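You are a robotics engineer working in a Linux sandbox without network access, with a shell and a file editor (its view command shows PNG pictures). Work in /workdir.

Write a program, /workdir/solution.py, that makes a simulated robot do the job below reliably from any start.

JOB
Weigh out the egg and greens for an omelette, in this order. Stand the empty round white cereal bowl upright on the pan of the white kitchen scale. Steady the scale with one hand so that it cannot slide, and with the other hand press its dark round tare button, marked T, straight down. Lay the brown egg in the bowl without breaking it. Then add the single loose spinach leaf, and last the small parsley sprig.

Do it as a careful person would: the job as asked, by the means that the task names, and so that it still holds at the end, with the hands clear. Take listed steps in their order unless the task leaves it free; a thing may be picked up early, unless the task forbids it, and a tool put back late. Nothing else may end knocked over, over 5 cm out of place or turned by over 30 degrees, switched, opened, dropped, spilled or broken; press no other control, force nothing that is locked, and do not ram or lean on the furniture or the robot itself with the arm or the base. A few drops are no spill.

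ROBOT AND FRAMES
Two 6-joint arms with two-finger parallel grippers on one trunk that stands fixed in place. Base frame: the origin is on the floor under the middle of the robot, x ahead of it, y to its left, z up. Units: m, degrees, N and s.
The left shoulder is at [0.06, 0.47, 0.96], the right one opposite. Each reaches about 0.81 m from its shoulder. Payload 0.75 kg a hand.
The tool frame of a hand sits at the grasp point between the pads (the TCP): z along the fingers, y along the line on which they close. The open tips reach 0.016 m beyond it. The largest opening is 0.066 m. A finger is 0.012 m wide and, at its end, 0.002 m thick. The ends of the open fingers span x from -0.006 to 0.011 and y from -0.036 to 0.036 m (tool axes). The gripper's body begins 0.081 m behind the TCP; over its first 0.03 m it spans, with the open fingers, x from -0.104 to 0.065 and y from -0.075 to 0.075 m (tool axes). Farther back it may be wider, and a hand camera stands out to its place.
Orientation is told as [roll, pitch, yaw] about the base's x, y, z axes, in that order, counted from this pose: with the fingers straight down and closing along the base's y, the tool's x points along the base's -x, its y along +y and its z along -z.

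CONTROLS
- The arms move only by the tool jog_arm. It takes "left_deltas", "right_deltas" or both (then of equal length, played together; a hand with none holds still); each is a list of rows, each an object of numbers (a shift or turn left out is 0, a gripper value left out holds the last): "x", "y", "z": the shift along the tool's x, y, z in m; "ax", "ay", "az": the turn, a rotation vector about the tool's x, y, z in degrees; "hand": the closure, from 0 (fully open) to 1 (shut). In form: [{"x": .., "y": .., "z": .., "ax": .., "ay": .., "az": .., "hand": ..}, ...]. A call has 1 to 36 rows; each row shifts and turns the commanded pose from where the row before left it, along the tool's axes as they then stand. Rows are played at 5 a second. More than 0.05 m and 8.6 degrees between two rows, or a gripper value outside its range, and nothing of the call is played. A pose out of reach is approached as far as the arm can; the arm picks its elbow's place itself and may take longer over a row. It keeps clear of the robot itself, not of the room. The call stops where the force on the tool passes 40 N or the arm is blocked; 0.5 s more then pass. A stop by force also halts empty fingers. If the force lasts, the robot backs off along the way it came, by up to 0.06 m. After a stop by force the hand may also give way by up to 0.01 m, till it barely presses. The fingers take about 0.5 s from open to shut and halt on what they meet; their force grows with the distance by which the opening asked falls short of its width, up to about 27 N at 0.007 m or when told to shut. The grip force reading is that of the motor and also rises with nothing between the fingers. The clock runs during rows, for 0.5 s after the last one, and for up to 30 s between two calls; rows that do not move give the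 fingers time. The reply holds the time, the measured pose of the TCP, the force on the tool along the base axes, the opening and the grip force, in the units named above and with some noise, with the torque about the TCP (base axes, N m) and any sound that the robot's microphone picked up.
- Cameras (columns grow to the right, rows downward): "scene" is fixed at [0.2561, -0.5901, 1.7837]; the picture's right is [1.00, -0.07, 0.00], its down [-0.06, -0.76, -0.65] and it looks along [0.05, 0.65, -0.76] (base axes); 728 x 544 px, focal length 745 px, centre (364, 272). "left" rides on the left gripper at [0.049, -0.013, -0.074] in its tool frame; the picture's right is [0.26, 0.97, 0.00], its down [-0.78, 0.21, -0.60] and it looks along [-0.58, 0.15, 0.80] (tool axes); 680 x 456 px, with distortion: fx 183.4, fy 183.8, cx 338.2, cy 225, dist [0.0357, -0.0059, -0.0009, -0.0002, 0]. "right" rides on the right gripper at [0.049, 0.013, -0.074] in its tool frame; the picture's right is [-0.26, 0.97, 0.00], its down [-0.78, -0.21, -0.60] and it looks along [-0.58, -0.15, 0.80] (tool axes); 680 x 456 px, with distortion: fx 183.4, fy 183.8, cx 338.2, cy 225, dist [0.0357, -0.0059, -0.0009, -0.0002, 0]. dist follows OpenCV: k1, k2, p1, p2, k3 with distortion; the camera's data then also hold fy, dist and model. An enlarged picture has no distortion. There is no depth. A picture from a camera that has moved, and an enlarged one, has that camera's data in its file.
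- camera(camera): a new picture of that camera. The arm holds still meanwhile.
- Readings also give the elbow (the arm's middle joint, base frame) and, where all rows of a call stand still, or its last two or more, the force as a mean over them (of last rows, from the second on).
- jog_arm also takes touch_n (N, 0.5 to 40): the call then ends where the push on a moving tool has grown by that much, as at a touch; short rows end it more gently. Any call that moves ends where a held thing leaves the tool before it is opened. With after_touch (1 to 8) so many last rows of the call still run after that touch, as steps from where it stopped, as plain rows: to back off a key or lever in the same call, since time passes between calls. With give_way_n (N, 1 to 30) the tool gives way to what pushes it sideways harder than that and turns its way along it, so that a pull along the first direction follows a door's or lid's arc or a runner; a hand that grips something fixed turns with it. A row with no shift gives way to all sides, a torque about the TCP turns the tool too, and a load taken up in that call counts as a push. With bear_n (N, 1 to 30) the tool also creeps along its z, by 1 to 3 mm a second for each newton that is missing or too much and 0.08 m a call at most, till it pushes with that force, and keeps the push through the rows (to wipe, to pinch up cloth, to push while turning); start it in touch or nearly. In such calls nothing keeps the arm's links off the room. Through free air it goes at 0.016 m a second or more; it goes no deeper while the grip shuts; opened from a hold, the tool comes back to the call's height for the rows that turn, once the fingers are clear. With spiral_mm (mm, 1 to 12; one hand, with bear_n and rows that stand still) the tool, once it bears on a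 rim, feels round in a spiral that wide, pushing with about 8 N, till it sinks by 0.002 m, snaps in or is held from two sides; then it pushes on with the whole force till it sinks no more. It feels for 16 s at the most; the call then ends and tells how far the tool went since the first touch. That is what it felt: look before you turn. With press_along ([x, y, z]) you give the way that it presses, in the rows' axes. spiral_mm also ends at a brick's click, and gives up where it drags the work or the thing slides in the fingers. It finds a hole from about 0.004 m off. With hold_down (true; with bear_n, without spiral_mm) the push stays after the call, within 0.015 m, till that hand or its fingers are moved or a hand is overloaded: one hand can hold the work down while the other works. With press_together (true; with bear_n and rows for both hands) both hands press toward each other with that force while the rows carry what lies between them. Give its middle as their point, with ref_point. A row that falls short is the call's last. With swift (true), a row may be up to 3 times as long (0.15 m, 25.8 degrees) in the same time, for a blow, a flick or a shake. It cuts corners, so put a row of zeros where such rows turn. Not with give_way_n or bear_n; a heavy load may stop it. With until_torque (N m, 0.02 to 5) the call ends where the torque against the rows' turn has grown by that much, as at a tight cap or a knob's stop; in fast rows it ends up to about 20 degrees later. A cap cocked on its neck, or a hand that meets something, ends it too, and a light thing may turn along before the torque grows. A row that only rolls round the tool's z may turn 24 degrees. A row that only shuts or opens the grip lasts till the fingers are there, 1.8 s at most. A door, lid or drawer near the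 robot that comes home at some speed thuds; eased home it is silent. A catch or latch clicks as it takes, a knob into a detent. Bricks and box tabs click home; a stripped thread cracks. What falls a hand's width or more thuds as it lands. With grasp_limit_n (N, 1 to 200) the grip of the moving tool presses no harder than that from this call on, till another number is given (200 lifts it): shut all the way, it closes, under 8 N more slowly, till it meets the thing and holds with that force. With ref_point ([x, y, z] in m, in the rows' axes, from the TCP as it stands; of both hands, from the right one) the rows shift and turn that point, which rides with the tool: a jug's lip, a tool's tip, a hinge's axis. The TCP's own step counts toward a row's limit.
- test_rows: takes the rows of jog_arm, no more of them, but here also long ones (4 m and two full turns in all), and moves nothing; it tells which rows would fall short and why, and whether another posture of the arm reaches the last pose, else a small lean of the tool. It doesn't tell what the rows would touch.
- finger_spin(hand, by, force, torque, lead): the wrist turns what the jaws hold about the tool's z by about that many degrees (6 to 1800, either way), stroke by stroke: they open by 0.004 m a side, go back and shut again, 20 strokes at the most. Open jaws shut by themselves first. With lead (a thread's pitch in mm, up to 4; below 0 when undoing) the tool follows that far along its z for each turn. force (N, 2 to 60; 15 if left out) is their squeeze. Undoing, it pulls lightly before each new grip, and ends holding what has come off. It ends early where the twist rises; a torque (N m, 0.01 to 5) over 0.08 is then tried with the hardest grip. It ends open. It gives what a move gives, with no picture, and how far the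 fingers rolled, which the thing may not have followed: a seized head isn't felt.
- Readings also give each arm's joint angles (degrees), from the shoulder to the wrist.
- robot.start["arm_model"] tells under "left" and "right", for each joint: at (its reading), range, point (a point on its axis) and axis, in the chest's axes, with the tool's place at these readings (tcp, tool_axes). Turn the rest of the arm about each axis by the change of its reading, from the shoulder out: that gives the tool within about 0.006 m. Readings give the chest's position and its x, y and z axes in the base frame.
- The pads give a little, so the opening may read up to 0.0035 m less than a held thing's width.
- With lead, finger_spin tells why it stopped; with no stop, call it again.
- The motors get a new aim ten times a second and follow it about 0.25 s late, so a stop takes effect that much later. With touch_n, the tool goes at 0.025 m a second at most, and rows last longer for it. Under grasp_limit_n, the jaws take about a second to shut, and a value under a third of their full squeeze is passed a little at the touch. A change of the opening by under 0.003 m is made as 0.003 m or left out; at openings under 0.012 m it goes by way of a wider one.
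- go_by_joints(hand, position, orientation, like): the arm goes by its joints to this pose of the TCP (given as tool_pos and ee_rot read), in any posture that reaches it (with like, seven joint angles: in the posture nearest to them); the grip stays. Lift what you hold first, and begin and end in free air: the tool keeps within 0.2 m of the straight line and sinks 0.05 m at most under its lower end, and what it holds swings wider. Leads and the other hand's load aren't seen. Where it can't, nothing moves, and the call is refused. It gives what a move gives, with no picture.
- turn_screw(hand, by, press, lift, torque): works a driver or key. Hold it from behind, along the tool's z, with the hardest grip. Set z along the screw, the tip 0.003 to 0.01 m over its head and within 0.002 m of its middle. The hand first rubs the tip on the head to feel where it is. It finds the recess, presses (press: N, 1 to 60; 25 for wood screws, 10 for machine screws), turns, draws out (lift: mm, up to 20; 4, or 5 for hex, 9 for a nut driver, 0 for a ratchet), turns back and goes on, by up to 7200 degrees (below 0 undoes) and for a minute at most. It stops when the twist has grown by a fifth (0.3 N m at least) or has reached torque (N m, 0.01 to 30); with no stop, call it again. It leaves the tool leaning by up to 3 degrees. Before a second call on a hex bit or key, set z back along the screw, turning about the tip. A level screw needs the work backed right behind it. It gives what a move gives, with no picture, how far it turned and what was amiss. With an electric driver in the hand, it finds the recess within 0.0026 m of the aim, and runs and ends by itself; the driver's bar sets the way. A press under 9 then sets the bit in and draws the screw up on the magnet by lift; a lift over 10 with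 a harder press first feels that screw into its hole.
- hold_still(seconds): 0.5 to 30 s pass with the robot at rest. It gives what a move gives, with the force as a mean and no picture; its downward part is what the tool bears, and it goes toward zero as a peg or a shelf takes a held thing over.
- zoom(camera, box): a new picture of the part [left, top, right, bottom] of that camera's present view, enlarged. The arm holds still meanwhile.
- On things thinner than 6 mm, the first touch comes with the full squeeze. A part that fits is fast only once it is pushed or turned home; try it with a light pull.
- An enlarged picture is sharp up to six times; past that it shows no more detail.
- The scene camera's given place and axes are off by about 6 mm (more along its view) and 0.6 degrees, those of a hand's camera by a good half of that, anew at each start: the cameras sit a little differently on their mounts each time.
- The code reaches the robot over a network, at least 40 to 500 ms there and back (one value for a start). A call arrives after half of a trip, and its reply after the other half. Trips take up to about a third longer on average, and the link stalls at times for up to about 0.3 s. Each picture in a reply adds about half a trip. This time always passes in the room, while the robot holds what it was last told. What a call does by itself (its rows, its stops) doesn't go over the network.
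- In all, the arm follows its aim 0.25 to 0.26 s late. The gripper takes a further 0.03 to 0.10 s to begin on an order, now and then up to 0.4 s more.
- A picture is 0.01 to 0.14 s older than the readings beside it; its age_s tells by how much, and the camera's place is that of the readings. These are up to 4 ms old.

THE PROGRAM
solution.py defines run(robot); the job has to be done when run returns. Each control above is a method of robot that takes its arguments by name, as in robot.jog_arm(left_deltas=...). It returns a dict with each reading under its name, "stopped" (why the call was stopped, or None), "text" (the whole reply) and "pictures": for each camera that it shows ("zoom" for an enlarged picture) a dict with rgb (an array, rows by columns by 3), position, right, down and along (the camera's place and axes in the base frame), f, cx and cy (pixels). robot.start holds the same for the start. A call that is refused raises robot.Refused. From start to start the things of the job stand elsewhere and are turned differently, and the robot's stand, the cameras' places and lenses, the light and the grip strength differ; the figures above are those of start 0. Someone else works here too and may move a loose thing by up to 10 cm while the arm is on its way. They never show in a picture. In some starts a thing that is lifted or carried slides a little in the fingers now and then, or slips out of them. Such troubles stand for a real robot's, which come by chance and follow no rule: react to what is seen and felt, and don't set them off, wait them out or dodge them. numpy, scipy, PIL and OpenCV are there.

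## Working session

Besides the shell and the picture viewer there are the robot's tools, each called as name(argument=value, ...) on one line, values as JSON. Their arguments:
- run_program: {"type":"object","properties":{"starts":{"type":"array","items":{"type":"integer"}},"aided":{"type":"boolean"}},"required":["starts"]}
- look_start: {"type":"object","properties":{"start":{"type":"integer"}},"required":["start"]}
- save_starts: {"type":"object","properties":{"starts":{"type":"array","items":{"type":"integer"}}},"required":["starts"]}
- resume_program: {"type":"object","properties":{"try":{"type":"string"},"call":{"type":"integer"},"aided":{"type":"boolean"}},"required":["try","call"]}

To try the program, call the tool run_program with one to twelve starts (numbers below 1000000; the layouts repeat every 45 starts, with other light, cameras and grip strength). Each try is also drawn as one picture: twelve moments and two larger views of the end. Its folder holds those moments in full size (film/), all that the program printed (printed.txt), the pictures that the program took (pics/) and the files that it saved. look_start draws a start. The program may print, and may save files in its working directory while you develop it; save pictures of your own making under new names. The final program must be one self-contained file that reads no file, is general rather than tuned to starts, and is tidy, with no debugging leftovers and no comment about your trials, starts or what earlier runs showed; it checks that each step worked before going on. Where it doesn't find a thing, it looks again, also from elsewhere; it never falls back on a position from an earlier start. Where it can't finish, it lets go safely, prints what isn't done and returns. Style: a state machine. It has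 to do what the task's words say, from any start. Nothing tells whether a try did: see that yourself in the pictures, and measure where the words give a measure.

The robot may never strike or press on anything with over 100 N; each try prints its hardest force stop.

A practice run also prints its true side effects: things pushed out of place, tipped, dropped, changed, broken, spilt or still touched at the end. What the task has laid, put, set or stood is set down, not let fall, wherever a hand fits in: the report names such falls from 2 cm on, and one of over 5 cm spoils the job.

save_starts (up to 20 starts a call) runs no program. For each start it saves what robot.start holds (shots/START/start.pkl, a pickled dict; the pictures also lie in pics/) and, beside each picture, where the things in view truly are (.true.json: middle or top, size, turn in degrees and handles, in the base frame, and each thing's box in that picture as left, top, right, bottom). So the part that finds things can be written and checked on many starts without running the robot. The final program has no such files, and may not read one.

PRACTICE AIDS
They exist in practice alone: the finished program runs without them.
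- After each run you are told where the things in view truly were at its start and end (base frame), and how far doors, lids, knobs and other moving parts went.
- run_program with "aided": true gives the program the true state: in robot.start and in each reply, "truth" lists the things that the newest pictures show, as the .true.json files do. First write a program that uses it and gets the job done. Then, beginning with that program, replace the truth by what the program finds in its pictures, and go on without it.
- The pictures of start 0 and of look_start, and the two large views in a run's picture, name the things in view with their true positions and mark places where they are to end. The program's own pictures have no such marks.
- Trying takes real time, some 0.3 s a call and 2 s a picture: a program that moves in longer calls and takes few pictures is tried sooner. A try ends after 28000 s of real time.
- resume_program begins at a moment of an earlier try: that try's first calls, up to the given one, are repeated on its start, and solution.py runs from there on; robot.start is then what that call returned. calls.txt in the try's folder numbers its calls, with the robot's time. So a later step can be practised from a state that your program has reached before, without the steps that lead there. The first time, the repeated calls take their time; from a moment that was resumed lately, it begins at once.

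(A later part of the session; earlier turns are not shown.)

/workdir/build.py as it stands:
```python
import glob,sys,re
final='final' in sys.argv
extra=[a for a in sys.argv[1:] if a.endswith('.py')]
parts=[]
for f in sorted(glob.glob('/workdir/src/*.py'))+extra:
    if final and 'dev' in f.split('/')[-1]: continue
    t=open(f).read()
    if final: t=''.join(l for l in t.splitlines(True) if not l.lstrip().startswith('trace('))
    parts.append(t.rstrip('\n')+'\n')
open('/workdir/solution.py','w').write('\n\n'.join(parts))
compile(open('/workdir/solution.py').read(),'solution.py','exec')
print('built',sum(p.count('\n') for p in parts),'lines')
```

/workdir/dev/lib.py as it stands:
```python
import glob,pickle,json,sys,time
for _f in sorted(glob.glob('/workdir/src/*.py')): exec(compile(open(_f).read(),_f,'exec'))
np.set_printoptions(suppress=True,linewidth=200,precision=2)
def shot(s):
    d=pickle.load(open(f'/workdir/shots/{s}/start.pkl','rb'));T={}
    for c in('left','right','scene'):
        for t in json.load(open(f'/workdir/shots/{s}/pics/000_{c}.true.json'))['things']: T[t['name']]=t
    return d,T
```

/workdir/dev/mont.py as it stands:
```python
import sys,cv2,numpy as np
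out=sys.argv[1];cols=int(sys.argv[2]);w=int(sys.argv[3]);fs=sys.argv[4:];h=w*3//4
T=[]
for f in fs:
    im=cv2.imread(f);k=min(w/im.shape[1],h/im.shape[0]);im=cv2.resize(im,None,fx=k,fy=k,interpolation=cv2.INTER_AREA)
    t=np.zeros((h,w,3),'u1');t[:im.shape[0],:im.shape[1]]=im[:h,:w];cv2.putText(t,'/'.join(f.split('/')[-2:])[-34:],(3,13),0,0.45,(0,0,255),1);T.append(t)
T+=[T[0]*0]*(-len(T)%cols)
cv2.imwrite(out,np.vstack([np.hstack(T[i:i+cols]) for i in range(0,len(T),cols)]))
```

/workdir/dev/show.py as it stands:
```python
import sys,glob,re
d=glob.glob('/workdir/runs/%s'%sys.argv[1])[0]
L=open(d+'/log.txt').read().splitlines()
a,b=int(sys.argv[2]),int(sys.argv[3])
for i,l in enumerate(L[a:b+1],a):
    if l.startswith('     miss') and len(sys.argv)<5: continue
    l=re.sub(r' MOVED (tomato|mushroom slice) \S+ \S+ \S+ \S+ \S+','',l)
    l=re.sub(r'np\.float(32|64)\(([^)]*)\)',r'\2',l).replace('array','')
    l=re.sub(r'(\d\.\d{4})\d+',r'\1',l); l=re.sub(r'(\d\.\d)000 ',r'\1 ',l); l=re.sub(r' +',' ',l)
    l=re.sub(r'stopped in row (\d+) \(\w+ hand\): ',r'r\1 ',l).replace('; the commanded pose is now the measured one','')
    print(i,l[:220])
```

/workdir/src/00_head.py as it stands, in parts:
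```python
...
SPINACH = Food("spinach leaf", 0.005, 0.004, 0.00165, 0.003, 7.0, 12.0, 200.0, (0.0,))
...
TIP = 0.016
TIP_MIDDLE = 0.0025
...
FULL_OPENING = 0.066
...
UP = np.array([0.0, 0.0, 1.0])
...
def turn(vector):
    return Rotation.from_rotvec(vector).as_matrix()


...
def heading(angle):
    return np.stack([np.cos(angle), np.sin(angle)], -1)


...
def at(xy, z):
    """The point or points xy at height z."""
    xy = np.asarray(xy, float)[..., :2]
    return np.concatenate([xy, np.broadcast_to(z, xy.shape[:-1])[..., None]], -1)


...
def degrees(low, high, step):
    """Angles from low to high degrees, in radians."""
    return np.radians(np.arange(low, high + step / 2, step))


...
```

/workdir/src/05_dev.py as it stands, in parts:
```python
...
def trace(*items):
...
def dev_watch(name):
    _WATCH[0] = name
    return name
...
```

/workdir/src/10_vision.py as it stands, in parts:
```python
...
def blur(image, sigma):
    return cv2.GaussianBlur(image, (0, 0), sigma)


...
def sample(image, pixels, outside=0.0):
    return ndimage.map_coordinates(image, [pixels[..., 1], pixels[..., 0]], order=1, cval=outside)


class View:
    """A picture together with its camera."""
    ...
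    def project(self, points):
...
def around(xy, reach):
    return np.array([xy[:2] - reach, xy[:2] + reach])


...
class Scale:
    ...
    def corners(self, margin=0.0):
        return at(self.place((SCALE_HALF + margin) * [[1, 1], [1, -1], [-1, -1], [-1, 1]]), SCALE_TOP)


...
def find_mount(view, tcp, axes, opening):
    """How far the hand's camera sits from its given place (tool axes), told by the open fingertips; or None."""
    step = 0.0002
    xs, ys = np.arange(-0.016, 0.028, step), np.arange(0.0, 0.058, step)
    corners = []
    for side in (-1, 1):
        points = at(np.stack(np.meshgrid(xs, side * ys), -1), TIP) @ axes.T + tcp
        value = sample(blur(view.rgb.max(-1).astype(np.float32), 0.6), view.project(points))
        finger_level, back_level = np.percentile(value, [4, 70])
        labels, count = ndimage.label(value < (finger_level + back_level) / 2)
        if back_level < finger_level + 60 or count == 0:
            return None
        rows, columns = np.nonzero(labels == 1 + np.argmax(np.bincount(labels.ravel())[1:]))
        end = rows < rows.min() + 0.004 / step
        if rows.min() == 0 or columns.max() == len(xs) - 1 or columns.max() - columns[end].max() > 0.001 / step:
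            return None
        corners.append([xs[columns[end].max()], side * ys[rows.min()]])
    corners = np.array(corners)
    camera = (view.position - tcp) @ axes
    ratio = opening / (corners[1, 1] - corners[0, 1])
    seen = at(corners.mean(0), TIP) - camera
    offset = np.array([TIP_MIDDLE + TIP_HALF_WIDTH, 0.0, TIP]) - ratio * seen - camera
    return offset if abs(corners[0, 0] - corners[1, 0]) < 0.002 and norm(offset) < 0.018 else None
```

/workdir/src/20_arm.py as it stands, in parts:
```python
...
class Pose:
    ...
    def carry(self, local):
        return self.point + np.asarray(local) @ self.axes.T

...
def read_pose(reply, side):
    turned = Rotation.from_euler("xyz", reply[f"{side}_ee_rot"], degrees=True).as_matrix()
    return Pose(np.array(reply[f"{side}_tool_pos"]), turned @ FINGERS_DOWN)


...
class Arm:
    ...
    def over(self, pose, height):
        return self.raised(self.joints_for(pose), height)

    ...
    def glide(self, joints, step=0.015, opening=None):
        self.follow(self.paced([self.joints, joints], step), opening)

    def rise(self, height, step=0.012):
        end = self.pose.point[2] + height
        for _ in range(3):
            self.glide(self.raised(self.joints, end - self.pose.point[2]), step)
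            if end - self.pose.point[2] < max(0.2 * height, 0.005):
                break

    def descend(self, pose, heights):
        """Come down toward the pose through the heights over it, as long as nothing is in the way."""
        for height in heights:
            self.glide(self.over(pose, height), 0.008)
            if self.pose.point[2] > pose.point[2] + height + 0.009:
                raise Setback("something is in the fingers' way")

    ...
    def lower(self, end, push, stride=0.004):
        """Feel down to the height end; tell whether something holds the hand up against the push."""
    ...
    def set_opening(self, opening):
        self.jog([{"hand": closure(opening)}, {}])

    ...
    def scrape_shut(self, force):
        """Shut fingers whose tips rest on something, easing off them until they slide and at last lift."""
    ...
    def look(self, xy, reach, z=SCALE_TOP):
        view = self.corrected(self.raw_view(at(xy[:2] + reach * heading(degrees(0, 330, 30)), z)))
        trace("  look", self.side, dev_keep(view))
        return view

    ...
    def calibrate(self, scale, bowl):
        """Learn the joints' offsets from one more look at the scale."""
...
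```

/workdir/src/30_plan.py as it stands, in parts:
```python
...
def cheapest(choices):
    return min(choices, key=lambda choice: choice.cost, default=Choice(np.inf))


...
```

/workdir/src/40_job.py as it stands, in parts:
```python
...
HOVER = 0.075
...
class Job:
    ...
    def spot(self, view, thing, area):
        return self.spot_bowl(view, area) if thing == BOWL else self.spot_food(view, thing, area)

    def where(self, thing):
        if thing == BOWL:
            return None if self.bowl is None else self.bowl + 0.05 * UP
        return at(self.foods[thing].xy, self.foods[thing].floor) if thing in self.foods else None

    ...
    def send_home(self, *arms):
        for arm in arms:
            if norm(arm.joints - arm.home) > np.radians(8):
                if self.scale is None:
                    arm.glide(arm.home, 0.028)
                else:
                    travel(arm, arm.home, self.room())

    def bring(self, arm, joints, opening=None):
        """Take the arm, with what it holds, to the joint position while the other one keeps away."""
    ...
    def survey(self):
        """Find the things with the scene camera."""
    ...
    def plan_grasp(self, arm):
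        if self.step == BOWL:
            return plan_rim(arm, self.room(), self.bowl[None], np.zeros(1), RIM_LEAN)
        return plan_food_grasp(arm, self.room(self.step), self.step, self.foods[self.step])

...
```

```bash
cd /workdir && python3 dev/show.py 017_start13 0 30 | grep -v jog | cut -c1-150; python3 dev/show.py 017_start13 178 250 | cut -c1-150; python3 dev/show.py 017_start13 420 440 | cut -c1-150
```

```text
0 ===== SURVEY cereal bowl
1 scale (Scale(xy=([ 0.4612, -0.0344]), angle=1.5683), 0.9464)
2 bowl [(0.8413, ([0.439, 0.199, 0.9 ]))]
3 food egg (([ 0.288 , -0.2057]), 74, 0.055, 0.041, False, 0.9)
4 food spinach leaf (([ 0.3082, -0.0845]), 100, 0.046, 0.04, True, 0.9)
5 food parsley sprig (([0.314 , 0.2599]), 71, 0.075, 0.033, True, 0.9)
6 ===== CALIBRATE cereal bowl
7 mount right None
12 mount right None
13  look right v001
14 sight right 1.0 [21.9367 12.469 7.8603] [ 2.2605 -0.4913 -1.8257]
15 calibrate right 1.5587 [ 0.9 -0. 0.1 -0.7 2. -1.3] [-8.276 -3.4245]
18 mount right None
19  look right v002
20 sight right 0.9345 [-2.4731 0.7403 0.0451] [-0.137 0.0355 0.1211]
21 calibrate right 3.2822 [-0. 0.2 -0.3 -0.2 2.4 -2.1] [-11.125 0.0696]
22 mount left [ 0.0005 0.0002 -0.0041]
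27  look left v003
28 sight left 0.9684 [-10.2752 12.3996 -12.7944] [ 0.5974 5.4021 -0.9589]
29 calibrate left 5.5889 [-2.6 -1. 1.6 5.2 -3.7 -2.6] [-11.5956 -4.2057]
179  look right v013
180 scale None
181 bowl [(0.6311, ([ 0.4651, -0.0584, 0.918 ]))]
182 food egg (([ 0.4693, -0.0622]), -138, 0.058, 0.042, True, 0.926)
183 ===== NEXT egg
184 ===== LOOK spinach leaf
185  jog right 139.4 6 [ 0.322 -0.0672 1.0561] L 0.566 F 15 -4.9 o 0.0657 | [0.318, -0.077, 0.904] tilt 10
187  look right v014
188 scale None
189 food spinach leaf (([ 0.307 , -0.0834]), 72, 0.055, 0.041, True, 0.9)
190 ===== PICK spinach leaf
191 grasp right cost 11.2 lean 8 L 0.462 roll -16 at [ 0.3073 -0.0827 0.9182] open 0.063 0.0406
192  jog right 142.4 5 [ 0.3046 -0.0842 0.9977] L 0.468 F 20 3.9 o 0.0657 | [0.318, -0.077, 0.904] tilt 10
194  look right v015
195 food spinach leaf (([ 0.307 , -0.0811]), 72, 0.058, 0.041, True, 0.9)
196 grasp right cost 0.1 lean 8 L 0.463 roll -16 at [ 0.3072 -0.0804 0.9182] open 0.062 0.0404
197  jog right 144.0 4 [ 0.3085 -0.0811 0.9575] L 0.465 F 15 -2.6 o 0.0626 | [0.318, -0.077, 0.904] tilt 10
199  jog right 145.0 2 [ 0.3084 -0.0781 0.9546] L 0.469 F 18 -4.1 o 0.0626 | [0.318, -0.077, 0.904] tilt 10
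201  jog right 146.2 3 [ 0.3073 -0.0789 0.9384] L 0.468 F 7 6.4 o 0.0626 | [0.318, -0.077, 0.904] tilt 10
203  jog right 147.4 3 [ 0.3066 -0.0814 0.9258] L 0.468 F 18 -3.4 o 0.0626 | [0.318, -0.077, 0.904] tilt 10
205  jog right 148.2 1 [ 0.3062 -0.0812 0.9246] L 0.468 F 7 1.9 o 0.0626 | [0.318, -0.077, 0.904] tilt 10
206  jog right 149.0 1 [ 0.306 -0.0819 0.9181] L 0.468 F 18 -2.7 o 0.0626 | [0.318, -0.077, 0.904] tilt 10
207  jog right 149.8 1 [ 0.3063 -0.0818 0.9179] L 0.469 F 19 1.5 o 0.0623 | [0.318, -0.077, 0.904] tilt 10
208  jog right 150.6 1 [ 0.3064 -0.0817 0.9178] L 0.469 F 20 5.2 o 0.0624 | [0.318, -0.077, 0.904] tilt 10
209 at grasp [-0.7968 -1.3396 -0.4157]
210  jog right 151.4 1 [ 0.3064 -0.0816 0.918 ] L 0.469 F 4 4.0 o 0.0624 | [0.318, -0.077, 0.904] tilt 10
211  jog right 154.0 1 [ 0.3081 -0.0812 0.9194] L 0.470 F 7 0.5 o 0.0375 | [0.326, -0.079, 0.904] tilt 11
212  jog right 155.9 6 [ 0.3087 -0.0804 0.9392] L 0.470 F 5 -1.4 o 0.0174 STOP r4 the held thing left the tool | [0.328, -0.079, 0.904] tilt 10
213 SETBACK the right arm was stopped
214 ===== RECOVER spinach leaf
215  jog right 157.1 2 [ 0.3087 -0.0804 0.9393] L 0.470 F 4 -1.3 o 0.0374 | [0.328, -0.079, 0.904] tilt 10
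216  jog right 159.1 7 [ 0.3076 -0.0814 1.0079] L 0.470 F 10 -5.7 o 0.0374 | [0.328, -0.079, 0.904] tilt 10
218 ===== NEXT spinach leaf
219 ===== LOOK spinach leaf
220  jog right 160.8 5 [ 0.318 -0.063 1.0525] L 0.568 F 28 -11.1 o 0.0659 | [0.328, -0.079, 0.904] tilt 10
222  look right v016
223 scale None
224 food spinach leaf (([ 0.317, -0.085]), 72, 0.055, 0.041, True, 0.9)
225 ===== PICK spinach leaf
226 grasp right cost 11.1 lean 15 L 0.440 roll -21 at [ 0.3166 -0.0858 0.9187] open 0.063 0.0405
227  jog right 163.9 6 [ 0.3171 -0.0862 0.9985] L 0.447 F 18 1.7 o 0.0659 | [0.328, -0.079, 0.904] tilt 10
229  look right v017
230 food spinach leaf (([ 0.3169, -0.0827]), 74, 0.059, 0.041, True, 0.9)
231 grasp right cost 0.3 lean 15 L 0.442 roll -22 at [ 0.3166 -0.0836 0.9187] open 0.063 0.0405
232  jog right 165.4 4 [ 0.3178 -0.0837 0.962 ] L 0.444 F 6 5.7 o 0.0630 | [0.328, -0.079, 0.904] tilt 10
234  jog right 166.7 3 [ 0.3166 -0.0818 0.952 ] L 0.448 F 17 -4.0 o 0.0630 | [0.328, -0.079, 0.904] tilt 10
236  jog right 168.0 3 [ 0.3171 -0.0842 0.9381] L 0.445 F 4 3.0 o 0.0630 | [0.328, -0.079, 0.904] tilt 10
238  jog right 169.3 3 [ 0.3169 -0.0825 0.9295] L 0.447 F 17 -2.2 o 0.0630 | [0.328, -0.079, 0.904] tilt 10
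240  jog right 170.2 1 [ 0.3178 -0.0826 0.9257] L 0.448 F 17 -2.8 o 0.0630 | [0.328, -0.079, 0.904] tilt 10
241  jog right 171.0 1 [ 0.3172 -0.0821 0.9232] L 0.448 F 9 1.9 o 0.0630 | [0.328, -0.079, 0.904] tilt 10
242  jog right 171.8 1 [ 0.3178 -0.0828 0.919 ] L 0.448 F 10 1.3 o 0.0630 | [0.328, -0.079, 0.904] tilt 10
243  jog right 172.7 1 [ 0.3179 -0.0825 0.9186] L 0.450 F 18 3.2 o 0.0629 | [0.328, -0.079, 0.904] tilt 10
244  jog right 173.5 1 [ 0.318 -0.0824 0.9185] L 0.450 F 17 9.4 o 0.0627 | [0.328, -0.079, 0.904] tilt 10
245  jog right 174.3 1 [ 0.3181 -0.0824 0.9185] L 0.450 F 18 12.0 o 0.0627 | [0.328, -0.079, 0.904] tilt 10
246 at grasp [ 1.5323 1.2626 -0.164 ]
247  jog right 175.1 1 [ 0.3181 -0.0824 0.9187] L 0.450 F 9 -0.3 o 0.0627 | [0.328, -0.079, 0.904] tilt 10
248  jog right 177.3 1 [ 0.3184 -0.0816 0.9192] L 0.450 F 4 4.2 o 0.0384 | [0.336, -0.081, 0.904] tilt 10
249  jog right 179.7 6 [ 0.3191 -0.0821 0.9389] L 0.450 F 2 0.9 o 0.0119 STOP r4 the held thing left the tool | [0.337, -0.081, 0.904] tilt 10
250 SETBACK the right arm was stopped
420  jog right 291.1 3 [ 0.3542 -0.0943 0.9384] L 0.472 F 11 -0.4 o 0.0659 | [0.371, -0.09, 0.904] tilt 9
422  jog right 292.4 3 [ 0.3537 -0.0938 0.9286] L 0.471 F 7 6.5 o 0.0659 | [0.371, -0.09, 0.904] tilt 9
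424  jog right 293.1 1 [ 0.3535 -0.0937 0.9238] L 0.471 F 4 3.8 o 0.0659 | [0.371, -0.09, 0.904] tilt 9
425  jog right 294.0 1 [ 0.3533 -0.0943 0.9202] L 0.471 F 4 4.3 o 0.0659 | [0.371, -0.09, 0.904] tilt 9
426  jog right 294.8 1 [ 0.353 -0.0944 0.9192] L 0.471 F 9 9.3 o 0.0659 | [0.371, -0.09, 0.904] tilt 9
427  jog right 295.6 1 [ 0.353 -0.0944 0.9191] L 0.470 F 12 10.8 o 0.0659 | [0.371, -0.09, 0.904] tilt 9
428 at grasp [-0.4348 1.1585 0.4431]
429  jog right 296.4 1 [ 0.3529 -0.0945 0.9193] L 0.471 F 4 1.1 o 0.0659 | [0.371, -0.09, 0.904] tilt 9
430  jog right 299.0 1 [ 0.353 -0.0961 0.9189] L 0.470 F 7 0.1 o 0.0400 | [0.371, -0.096, 0.904] tilt 9
431  jog right 299.8 1 [ 0.3526 -0.0957 0.9189] L 0.470 F 4 0.1 o 0.0398 | [0.371, -0.095, 0.904] tilt 9
432  jog right 300.7 1 [ 0.3522 -0.0956 0.9193] L 0.471 F 2 0.0 o 0.0398 | [0.37, -0.095, 0.904] tilt 9
433  jog right 301.5 1 [ 0.3524 -0.0953 0.9193] L 0.471 F 4 -1.5 o 0.0398 | [0.37, -0.095, 0.904] tilt 9
434  jog right 302.4 1 [ 0.3523 -0.0951 0.9194] L 0.470 F 8 0.3 o 0.0398 | [0.37, -0.095, 0.904] tilt 9
435  jog right 303.2 1 [ 0.3523 -0.0951 0.9195] L 0.470 F 9 -1.3 o 0.0398 | [0.37, -0.095, 0.904] tilt 9
436  jog right 304.0 1 [ 0.3519 -0.0957 0.9195] L 0.470 F 6 -5.3 o 0.0398 | [0.37, -0.095, 0.904] tilt 9
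437  jog right 304.8 1 [ 0.3524 -0.0959 0.9198] L 0.471 F 12 -3.0 o 0.0398 | [0.37, -0.096, 0.904] tilt 8
438  jog right 307.3 6 [ 0.3538 -0.0943 0.9522] L 0.471 F 5 2.2 o 0.0143 STOP r6 the held thing left the tool | [0.364, -0.099, 0.904] tilt 9
439 SETBACK the right arm was stopped
440 ===== RECOVER spinach leaf
```

```bash
cd /workdir && grep -c "mount.*None" runs/01[57]_start*/log.txt | tr '\n' ' '; ls runs/017_start13/pics | head -8; python3 -c "
import json
for t in json.load(open('shots/13/pics/000_scene.true.json'))['things']:
    if t['name'] in('spinach leaf',): print(t)"; python3 dev/mont.py /tmp/m.png 3 420 $(ls runs/017_start13/pics/*zoom*.png | sed -n '1p;2p;4p') $(ls runs/015_start1/pics/*zoom*.png | sed -n '1p') runs/017_start13/v015.jpg runs/017_start13/v027.jpg
```

```text
runs/015_start1/log.txt:14 runs/015_start3/log.txt:0 runs/015_start4/log.txt:0 runs/015_start6/log.txt:3 runs/015_start7/log.txt:3 runs/015_start8/log.txt:0 runs/017_start10/log.txt:0 runs/017_start11/log.txt:3 runs/017_start13/log.txt:3 runs/017_start9/log.txt:2 000_left.json
000_left.png
000_right.json
000_right.png
000_scene.json
000_scene.png
001_zoom.json
001_zoom.png
{'name': 'spinach leaf', 'centre': [0.318, -0.077, 0.904], 'size': [0.063, 0.042, 0.008], 'yaw': -102.0, 'tilt': 10, 'foot_top_z': [0.894, 0.913], 'box': [262, 319, 299, 342]}
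```

View /tmp/m.png

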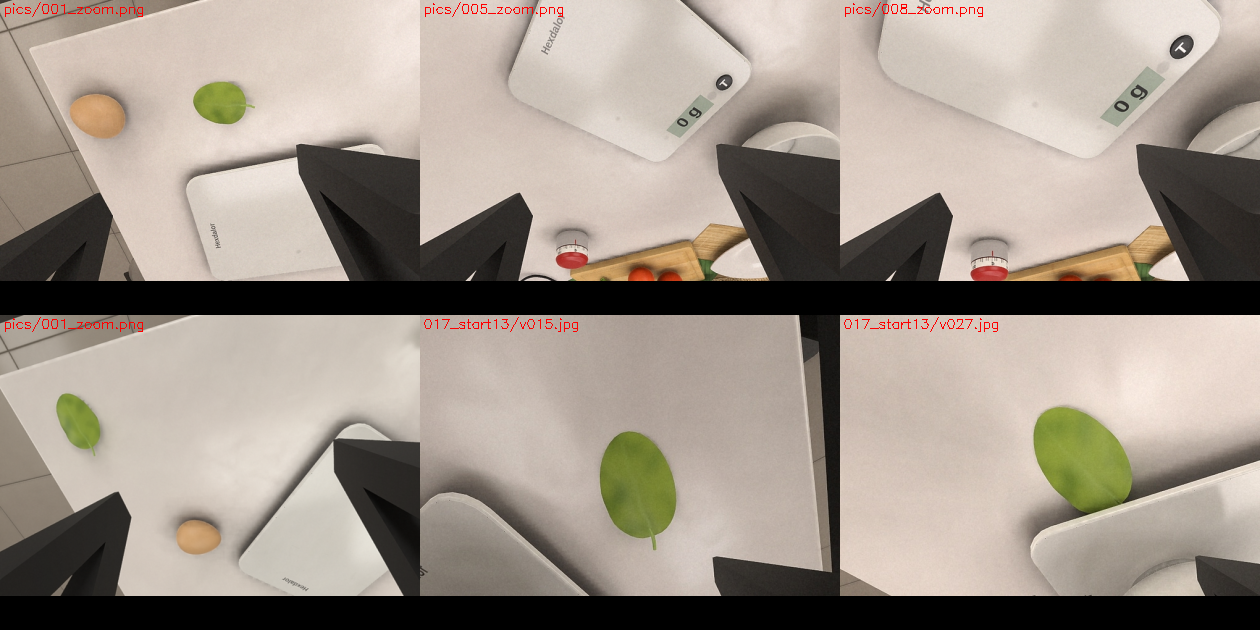

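```bash
cd /workdir && cat > dev/m1.py <<'EOF'
exec(open('/workdir/dev/lib.py').read())
import os
def pic(f):
    j=json.load(open(f+'.json')); j['rgb']=cv2.imread(f+'.png')[...,::-1].copy(); return View(j)
rows=[]
for d in sorted(glob.glob('/workdir/runs/01[457]_start*')):
    s=int(d.split('start')[1]); st,_=shot(s)
    f=sorted(glob.glob(d+'/pics/*zoom.png'))[0][:-4]; v=pic(f); P=read_pose(st,'right'); op=st['right_opening']
    m=find_mount(v,P.point,P.axes,op)
    step=0.0002; xs, ys = np.arange(-0.016, 0.028, step), np.arange(0.0, 0.058, step); out=[]; ims=[]
    for side in (-1,1):
        points = at(np.stack(np.meshgrid(xs, side * ys), -1), TIP) @ P.axes.T + P.point
        value = sample(blur(v.rgb.max(-1).astype(np.float32), 0.6), v.project(points))
        fl,bl=np.percentile(value,[4,70]); labels,count=ndimage.label(value<(fl+bl)/2)
        r,c=np.nonzero(labels==1+np.argmax(np.bincount(labels.ravel())[1:])); end=r<r.min()+0.004/step
        out.append((round(xs[c[end].max()]*1000,1),round(ys[r.min()]*1000,1),round((c.max()-c[end].max())*.2,1)))
        ims.append(value)
    rows.append(np.vstack([ims[0][::-1],ims[1]]))
    print(s,None if m is None else m*1000,out)
cv2.imwrite('/tmp/m.png',cv2.resize(np.hstack(rows),None,fx=.55,fy=.55))
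EOF
python3 dev/m1.py
```

```text
5 [-2.78 -0.67  2.53] [(np.float64(10.2), np.float64(33.6), np.float64(0.0)), (np.float64(10.2), np.float64(34.2), np.float64(0.0))]
1 None [(np.float64(11.2), np.float64(26.8), np.float64(0.0)), (np.float64(-12.4), np.float64(9.4), np.float64(27.4))]
3 [-2.69  0.04  1.87] [(np.float64(10.4), np.float64(34.0), np.float64(0.0)), (np.float64(10.4), np.float64(33.4), np.float64(0.0))]
4 [-0.61 -4.29  4.74] [(np.float64(7.0), np.float64(31.2), np.float64(0.0)), (np.float64(6.8), np.float64(38.6), np.float64(0.0))]
6 None [(np.float64(8.2), np.float64(36.4), np.float64(0.0)), (np.float64(-6.2), np.float64(4.4), np.float64(14.8))]
7 None [(np.float64(10.6), np.float64(33.0), np.float64(0.0)), (np.float64(-11.6), np.float64(0.4), np.float64(22.4))]
8 [ 5.5  -2.71 -2.68] [(np.float64(4.4), np.float64(29.0), np.float64(0.0)), (np.float64(4.2), np.float64(35.0), np.float64(0.0))]
10 [ 3.08  5.11 -4.3 ] [(np.float64(6.8), np.float64(35.8), np.float64(0.0)), (np.float64(8.0), np.float64(27.2), np.float64(0.0))]
11 None [(np.float64(7.6), np.float64(35.6), np.float64(0.0)), (np.float64(2.4), np.float64(0.0), np.float64(5.8))]
13 None [(np.float64(27.8), np.float64(38.0), np.float64(0.0)), (np.float64(5.8), np.float64(0.0), np.float64(0.4))]
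9 None [(np.float64(9.8), np.float64(32.6), np.float64(0.0)), (np.float64(-1.6), np.float64(1.4), np.float64(23.8))][ WARN:0@1.158] global loadsave.cpp:1063 imwrite_ Unsupported depth image for selected encoder is fallbacked to CV_8U.
```

View /tmp/m.png

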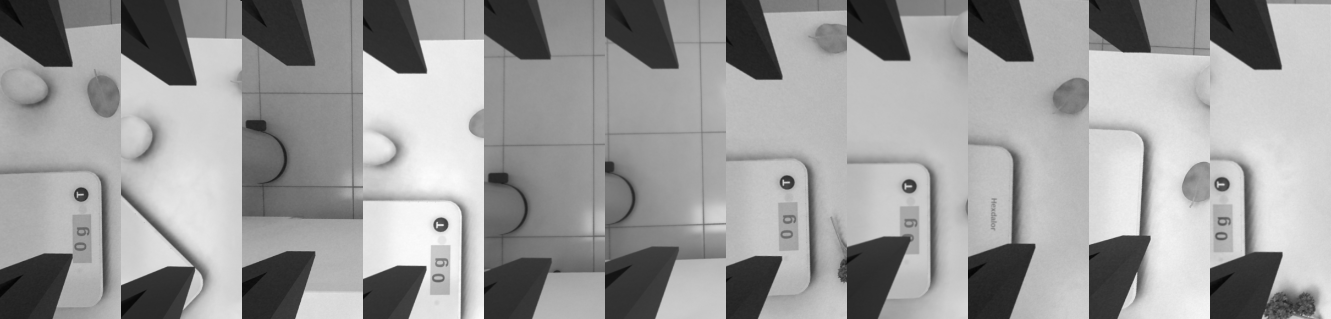

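```bash
cd /workdir && python3 - <<'EOF'
p='/workdir/src/10_vision.py'; t=open(p).read()
t=t.replace('''        finger_level, back_level = np.percentile(value, [4, 70])
        labels, count = ndimage.label(value < (finger_level + back_level) / 2)
        if back_level < finger_level + 60 or count == 0:
            return None
        rows, columns = np.nonzero(labels == 1 + np.argmax(np.bincount(labels.ravel())[1:]))
''','''        finger_level, back_level = np.percentile(value, [8, 70])
        dark = (value < finger_level + min(0.3 * (back_level - finger_level), 28)).astype(np.uint8)
        labels, count = ndimage.label(cv2.morphologyEx(dark, cv2.MORPH_OPEN, np.ones((9, 9), np.uint8)))
        if back_level < finger_level + 50 or count == 0:
            return None
        rows, columns = np.nonzero(labels == 1 + np.argmax(np.bincount(labels.ravel())[1:]))
''').replace('''        corners.append([xs[columns[end].max()], side * ys[rows.min()]])
''','''        corners.append([xs[columns[end].max()] + 3 * step, side * (ys[rows.min()] - step)])
''')
open(p,'w').write(t)
EOF
python3 dev/m1.py 2>/dev/null | cut -c1-28; cat > dev/m2.py <<'EOF'
exec(open('/workdir/dev/lib.py').read())
n=0;M=[]
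for s in range(100):
    st,_=shot(s)
    for side in ('left','right'):
        P=read_pose(st,side); m=find_mount(View(st['pictures'][side]),P.point,P.axes,st[side+'_opening'])
        if m is None: n+=1
        else: M.append(m*1000)
print(n,np.mean(M,0),np.std(M,0))
EOF
python3 dev/m2.py
```

```text
5 [-3.17 -0.67  2.53] [(np.f
1 [-2.53 -5.93 -0.66] [(np.f
3 [-2.97  0.17  1.61] [(np.f
4 [-0.89 -4.29  4.74] [(np.f
6 [-3.5  -0.77  7.52] [(np.f
7 [-1.59  1.   -1.96] [(np.f
8 [ 5.29 -2.71 -2.68] [(np.f
10 [ 2.71  4.52 -2.82] [(np.
11 [0.2 2.6 0. ] [(np.float6
13 [1.59 5.46 0.68] [(np.flo
9 [-1.76 -0.52  0.14] [(np.f
2 [-0.43 -0.02  0.79] [3.  2.4 3.7]
```

```bash
cd /workdir && cat > dev/e6.py <<'EOF'
def run(robot):
    job = Job(robot); job.survey(); job.calibrate()
    food = job.step = SPINACH; dev_watch(food.name)
    job.look()
    def truth():
        return [t for t in robot.hold_still(seconds=0.5)["truth"] if t["name"] == food.name][0]
    for force, tilt in [(2.5, 0), (2.5, -3), (2.5, 3), (2.5, -6), (2.5, 6), (1.2, -3), (1.2, 3), (5, -3), (5, 3), (5, 0)]:
      try:
        grasp = cheapest(map(job.plan_grasp, job.arms)); arm = grasp.arm
        job.bring(arm, arm.over(grasp.pose, HOVER), FULL_OPENING)
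        place = job.where(food); job.spot(arm.look(place, 0.09, place[2]), food, around(place, 0.09))
        grasp = job.plan_grasp(arm); t0 = truth()
        leftward = at(heading(np.radians(t0["yaw"] + 90)), 0.0)
        axis = np.cross(leftward, -UP)
        tip = grasp.pose.carry([TIP_MIDDLE, 0, TIP]); R = turn(np.radians(tilt) * axis)
        pose = Pose(tip + R @ (grasp.pose.point - tip), R @ grasp.pose.axes)
        arm.glide(arm.over(pose, 0.045), opening=grasp.opening)
        arm.descend(pose, (0.025, 0.012))
        arm.lower(pose.point[2] - 0.025, 0.006); z0 = arm.pose.point[2]
        arm.scrape_shut(force); o = arm.opening; t1 = truth(); z1 = arm.pose.point[2]
        try: arm.rise(0.016, 0.006)
        except Setback: pass
        t2 = truth()
        trace("RESULT", force, tilt, "touch %.1f lift %.1f" % ((z0 - pose.point[2]) * 1000, (z1 - z0) * 1000), "open %.1f" % (o * 1000), "shift", (np.array(t1["centre"]) - t0["centre"]) * 1000, "tilt", t1["tilt"], t2["tilt"], "z", t2["centre"][2], "yaw", t0["yaw"], "angle %.0f" % np.degrees(job.foods[food].angle), "OK" if t2["centre"][2] > 0.911 else "FAIL")
        arm.lower(z0 + 0.003, 0.005); arm.set_opening(0.06); arm.rise(0.06)
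      except Setback as e:
        trace("RESULT", force, tilt, e); arm.rise(0.06)
    job.send_home(*job.arms)
EOF
python3 build.py dev/e6.py
```

```text
built 1841 lines
```

run_program(starts=[13,7], aided=true)

```text
start 13: the program ran to its end; ended at 324 s after 283 calls; force stops 0; side effects: none; picture: runs/018_start13/film.png
truly, at the start (base frame, m): cereal bowl middle [0.45, 0.202, 0.934], turned -7.0 degrees; kitchen scale pan top [0.471, -0.048, 0.918], turned 180.0 degrees; kitchen scale middle [0.471, -0.03, 0.909], turned 180.0 degrees; kitchen scale tare button middle [0.416, 0.056, 0.919], slid to -0.0 (shut 0.0, open 0.002); egg middle [0.299, -0.203, 0.919], turned -22.0 degrees; spinach leaf middle [0.318, -0.077, 0.904], turned -102.0 degrees; parsley sprig middle [0.296, 0.261, 0.921], turned 171.0 degrees; top right island drawer middle [0.477, 0.07, 0.779], slid to 0.0 (shut 0.0, open 0.475)
truly, at the end (base frame, m): cereal bowl middle [0.45, 0.202, 0.934], turned -7.0 degrees; kitchen scale pan top [0.471, -0.048, 0.918], turned 180.0 degrees; kitchen scale middle [0.471, -0.03, 0.909], turned 180.0 degrees; kitchen scale tare button middle [0.416, 0.056, 0.919], slid to -0.0 (shut 0.0, open 0.002); egg middle [0.299, -0.203, 0.919], turned -22.0 degrees; spinach leaf middle [0.346, -0.077, 0.904], turned -103.0 degrees; parsley sprig middle [0.296, 0.261, 0.921], turned 171.0 degrees; square dinner plate middle [0.659, 0.503, 0.914], turned -83.0 degrees
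truly, parts that move: kitchen scale tare button slides from 0 (shut) to 2 (open) mm: -0 at the start, -0 to -0 on the way, -0 at the end; top right island drawer slides from 0 (shut) to 475 (open) mm: 0 at the start, 0 to 0 on the way, 0 at the end; dial turns from 0 (shut) to 355 (open) degrees: 0 at the start, 0 to 0 on the way, 0 at the end; second right island drawer slides from 0 (shut) to 475 (open) mm: 0 at the start, 0 to 0 on the way, 0 at the end

start 7: the program crashed; ended at 229 s after 210 calls; force stops 0; side effects: none; picture: runs/018_start7/film.png
truly, at the start (base frame, m): cereal bowl middle [0.359, 0.38, 0.934], turned 10.0 degrees; kitchen scale pan top [0.424, 0.013, 0.918], turned 91.0 degrees; kitchen scale middle [0.442, 0.013, 0.909], turned 91.0 degrees; kitchen scale tare button middle [0.527, 0.069, 0.919], slid to -0.0 (shut 0.0, open 0.002); egg middle [0.423, -0.131, 0.919], turned -50.0 degrees; spinach leaf middle [0.264, -0.144, 0.904], turned -45.0 degrees; parsley sprig middle [0.392, 0.201, 0.921], turned -32.0 degrees; top right island drawer middle [0.477, 0.07, 0.779], slid to 0.0 (shut 0.0, open 0.475)
truly, at the end (base frame, m): cereal bowl middle [0.359, 0.38, 0.934], turned 10.0 degrees; kitchen scale pan top [0.424, 0.013, 0.918], turned 91.0 degrees; kitchen scale middle [0.442, 0.013, 0.909], turned 91.0 degrees; kitchen scale tare button middle [0.527, 0.069, 0.919], slid to -0.0 (shut 0.0, open 0.002); egg middle [0.423, -0.131, 0.919], turned -50.0 degrees; spinach leaf middle [0.269, -0.136, 0.904], turned -44.0 degrees; parsley sprig middle [0.392, 0.201, 0.921], turned -32.0 degrees; top right island drawer middle [0.477, 0.07, 0.779], slid to 0.0 (shut 0.0, open 0.475); square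 dinner plate middle [0.659, 0.503, 0.914], turned -83.0 degrees; china garlic spoon middle [0.585, 0.695, 0.916], turned -59.0 degrees
truly, parts that move: kitchen scale tare button slides from 0 (shut) to 2 (open) mm: -0 at the start, -0 to -0 on the way, -0 at the end; top right island drawer slides from 0 (shut) to 475 (open) mm: 0 at the start, 0 to 0 on the way, 0 at the end; dial turns from 0 (shut) to 355 (open) degrees: 0 at the start, 0 to 0 on the way, 0 at the end; second right island drawer slides from 0 (shut) to 475 (open) mm: 0 at the start, 0 to 0 on the way, 0 at the end
Traceback (most recent call last):
  File "solution.py", line 1845, in run
    arm.scrape_shut(force); o = arm.opening; t1 = truth(); z1 = arm.pose.point[2]
    ~~~~~~~~~~~~~~~^^^^^^^
  File "solution.py", line 928, in scrape_shut
    self.nudge(0.002)
    ~~~~~~~~~~^^^^^^^
  File "solution.py", line 889, in nudge
    self.jog(rows_between(forward(self.side, command), forward(self.side, goal)))
    ~~~~~~~~^^^^^^^^^^^^^^^^^^^^^^^^^^^^^^^^^^^^^^^^^^^^^^^^^^^^^^^^^^^^^^^^^^^^^
  File "solution.py", line 833, in jog
    raise Setback(f"the {self.side} arm was stopped")
<run_path>.Setback: the right arm was stopped

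During handling of the above exception, another exception occurred:

Traceback (most recent call last):
  File "solution.py", line 1852, in run
    trace("RESULT", force, tilt, e); arm.rise(0.06)
                                     ~~~~~~~~^^^^^^
  File "solution.py", line 874, in rise
    self.glide(self.raised(self.joints, end - self.pose.point[2]), step)
    ~~~~~~~~~~^^^^^^^^^^^^^^^^^^^^^^^^^^^^^^^^^^^^^^^^^^^^^^^^^^^^^^^^^^
  File "solution.py", line 869, in glide
    self.follow(self.paced([self.joints, joints], step), opening)
    ~~~~~~~~~~~^^^^^^^^^^^^^^^^^^^^^^^^^^^^^^^^^^^^^^^^^^^^^^^^^^
  File "solution.py", line 849, in follow
    self.jog(rows)
    ~~~~~~~~^^^^^^
  File "solution.py", line 833, in jog
    raise Setback(f"the {self.side} arm was stopped")
<run_path>.Setback: the right arm was stopped
```

```bash
cd /workdir && grep -h "^RESULT" runs/018_start13/log.txt runs/018_start7/log.txt | cut -c8-170;  n=$(wc -l < runs/018_start7/log.txt); python3 dev/show.py 018_start7 $((n-12)) $n | cut -c1-200
```

```text
2.5000 0 touch -0.5 lift 0.5 open 36.8 shift [3. 0. 6.] tilt 19 20 z 0.9240 yaw -102.0000 angle 71 OK
2.5000 -3 touch 1.0 lift 0.6 open 38.6 shift [3. 0. 0.] tilt 10 3 z 0.9040 yaw -100.0000 angle 73 FAIL
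2.5000 3 touch 1.4 lift 0.6 open 39.2 shift [ 2. -1.  1.] tilt 6 8 z 0.9200 yaw -101.0000 angle 73 OK
2.5000 -6 touch 3.1 lift 1.2 open 29.5 shift [ 6. -1.  0.] tilt 3 10 z 0.9040 yaw -101.0000 angle 72 FAIL
2.5000 6 touch 3.0 lift 0.6 open 30.0 shift [-2.  1.  0.] tilt 6 10 z 0.9040 yaw -104.0000 angle 69 FAIL
1.2000 -3 touch 1.2 lift 0.7 open 39.8 shift [3. 0. 0.] tilt 9 10 z 0.9170 yaw -104.0000 angle 70 OK
1.2000 3 touch 1.4 lift 0.9 open 40.0 shift [-3.  0.  0.] tilt 1 3 z 0.9040 yaw -104.0000 angle 70 FAIL
5 -3 the right arm was stopped
5 3 touch 2.6 lift 2.7 open 16.4 shift [4. 1. 0.] tilt 9 10 z 0.9040 yaw -100.0000 angle 72 FAIL
5 0 touch 0.8 lift 0.6 open 38.4 shift [2. 0. 1.] tilt 11 10 z 0.9040 yaw -102.0000 angle 72 FAIL
2.5000 0 touch -2.0 lift 1.6 open 39.5 shift [3. 4. 1.] tilt 10 10 z 0.9190 yaw -45.0000 angle 129 OK
2.5000 -3 touch -1.2 lift 0.7 open 39.5 shift [4. 4. 0.] tilt 8 8 z 0.9190 yaw -45.0000 angle 128 OK
2.5000 3 touch -0.6 lift 1.0 open 39.5 shift [-1. -1.  1.] tilt 10 11 z 0.9220 yaw -44.0000 angle 129 OK
2.5000 -6 touch 0.4 lift 0.6 open 36.2 shift [3. 3. 0.] tilt 1 2 z 0.9040 yaw -44.0000 angle 130 FAIL
2.5000 6 touch 0.9 lift 1.1 open 27.1 shift [-5. -3.  0.] tilt 7 10 z 0.9040 yaw -45.0000 angle 128 FAIL
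1.2000 -3 touch -1.4 lift 1.2 open 40.1 shift [ 0. -1.  2.] tilt 10 10 z 0.9180 yaw -45.0000 angle 129 OK
1.2000 3 the right arm was stopped
254  jog right 217.7 3 [ 0.2653 -0.1339 0.9282] L 0.433 F 15 -1.1 o 0.0630 | [0.269, -0.137, 0.904] tilt 10
256  jog right 218.5 1 [ 0.2654 -0.1339 0.9252] L 0.433 F 11 0.4 o 0.0630 | [0.269, -0.137, 0.904] tilt 10
257  jog right 219.2 1 [ 0.265 -0.1344 0.9211] L 0.433 F 14 -1.3 o 0.0630 | [0.269, -0.137, 0.904] tilt 10
258  jog right 220.0 1 [ 0.265 -0.1348 0.9176] L 0.433 F 16 -1.3 o 0.0629 | [0.269, -0.137, 0.904] tilt 10
259  jog right 220.8 1 [ 0.2653 -0.1346 0.9176] L 0.434 F 18 4.9 o 0.0623 | [0.269, -0.137, 0.904] tilt 10
260  jog right 221.5 1 [ 0.2656 -0.1343 0.9175] L 0.434 F 19 10.0 o 0.0619 | [0.269, -0.137, 0.904] tilt 10
261  jog right 222.3 1 [ 0.2655 -0.1342 0.9177] L 0.434 F 5 3.9 o 0.0619 | [0.269, -0.137, 0.904] tilt 10
262  jog right 225.1 1 [ 0.2661 -0.1331 0.9177] L 0.434 F 4 0.6 o 0.0397 | [0.27, -0.136, 0.904] tilt 11
263  jog right 226.8 1 [ 0.2668 -0.1327 0.9186] L 0.435 F 7 4.4 o 0.0354 STOP r1 the held thing left the tool | [0.269, -0.136, 0.904] tilt 1
264 RESULT 1.2 3 the right arm was stopped
265  jog right 228.9 7 [ 0.2677 -0.1312 0.9407] L 0.435 F 2 0.0 o 0.0117 STOP r3 the held thing left the tool | [0.269, -0.136, 0.904] tilt 10
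```

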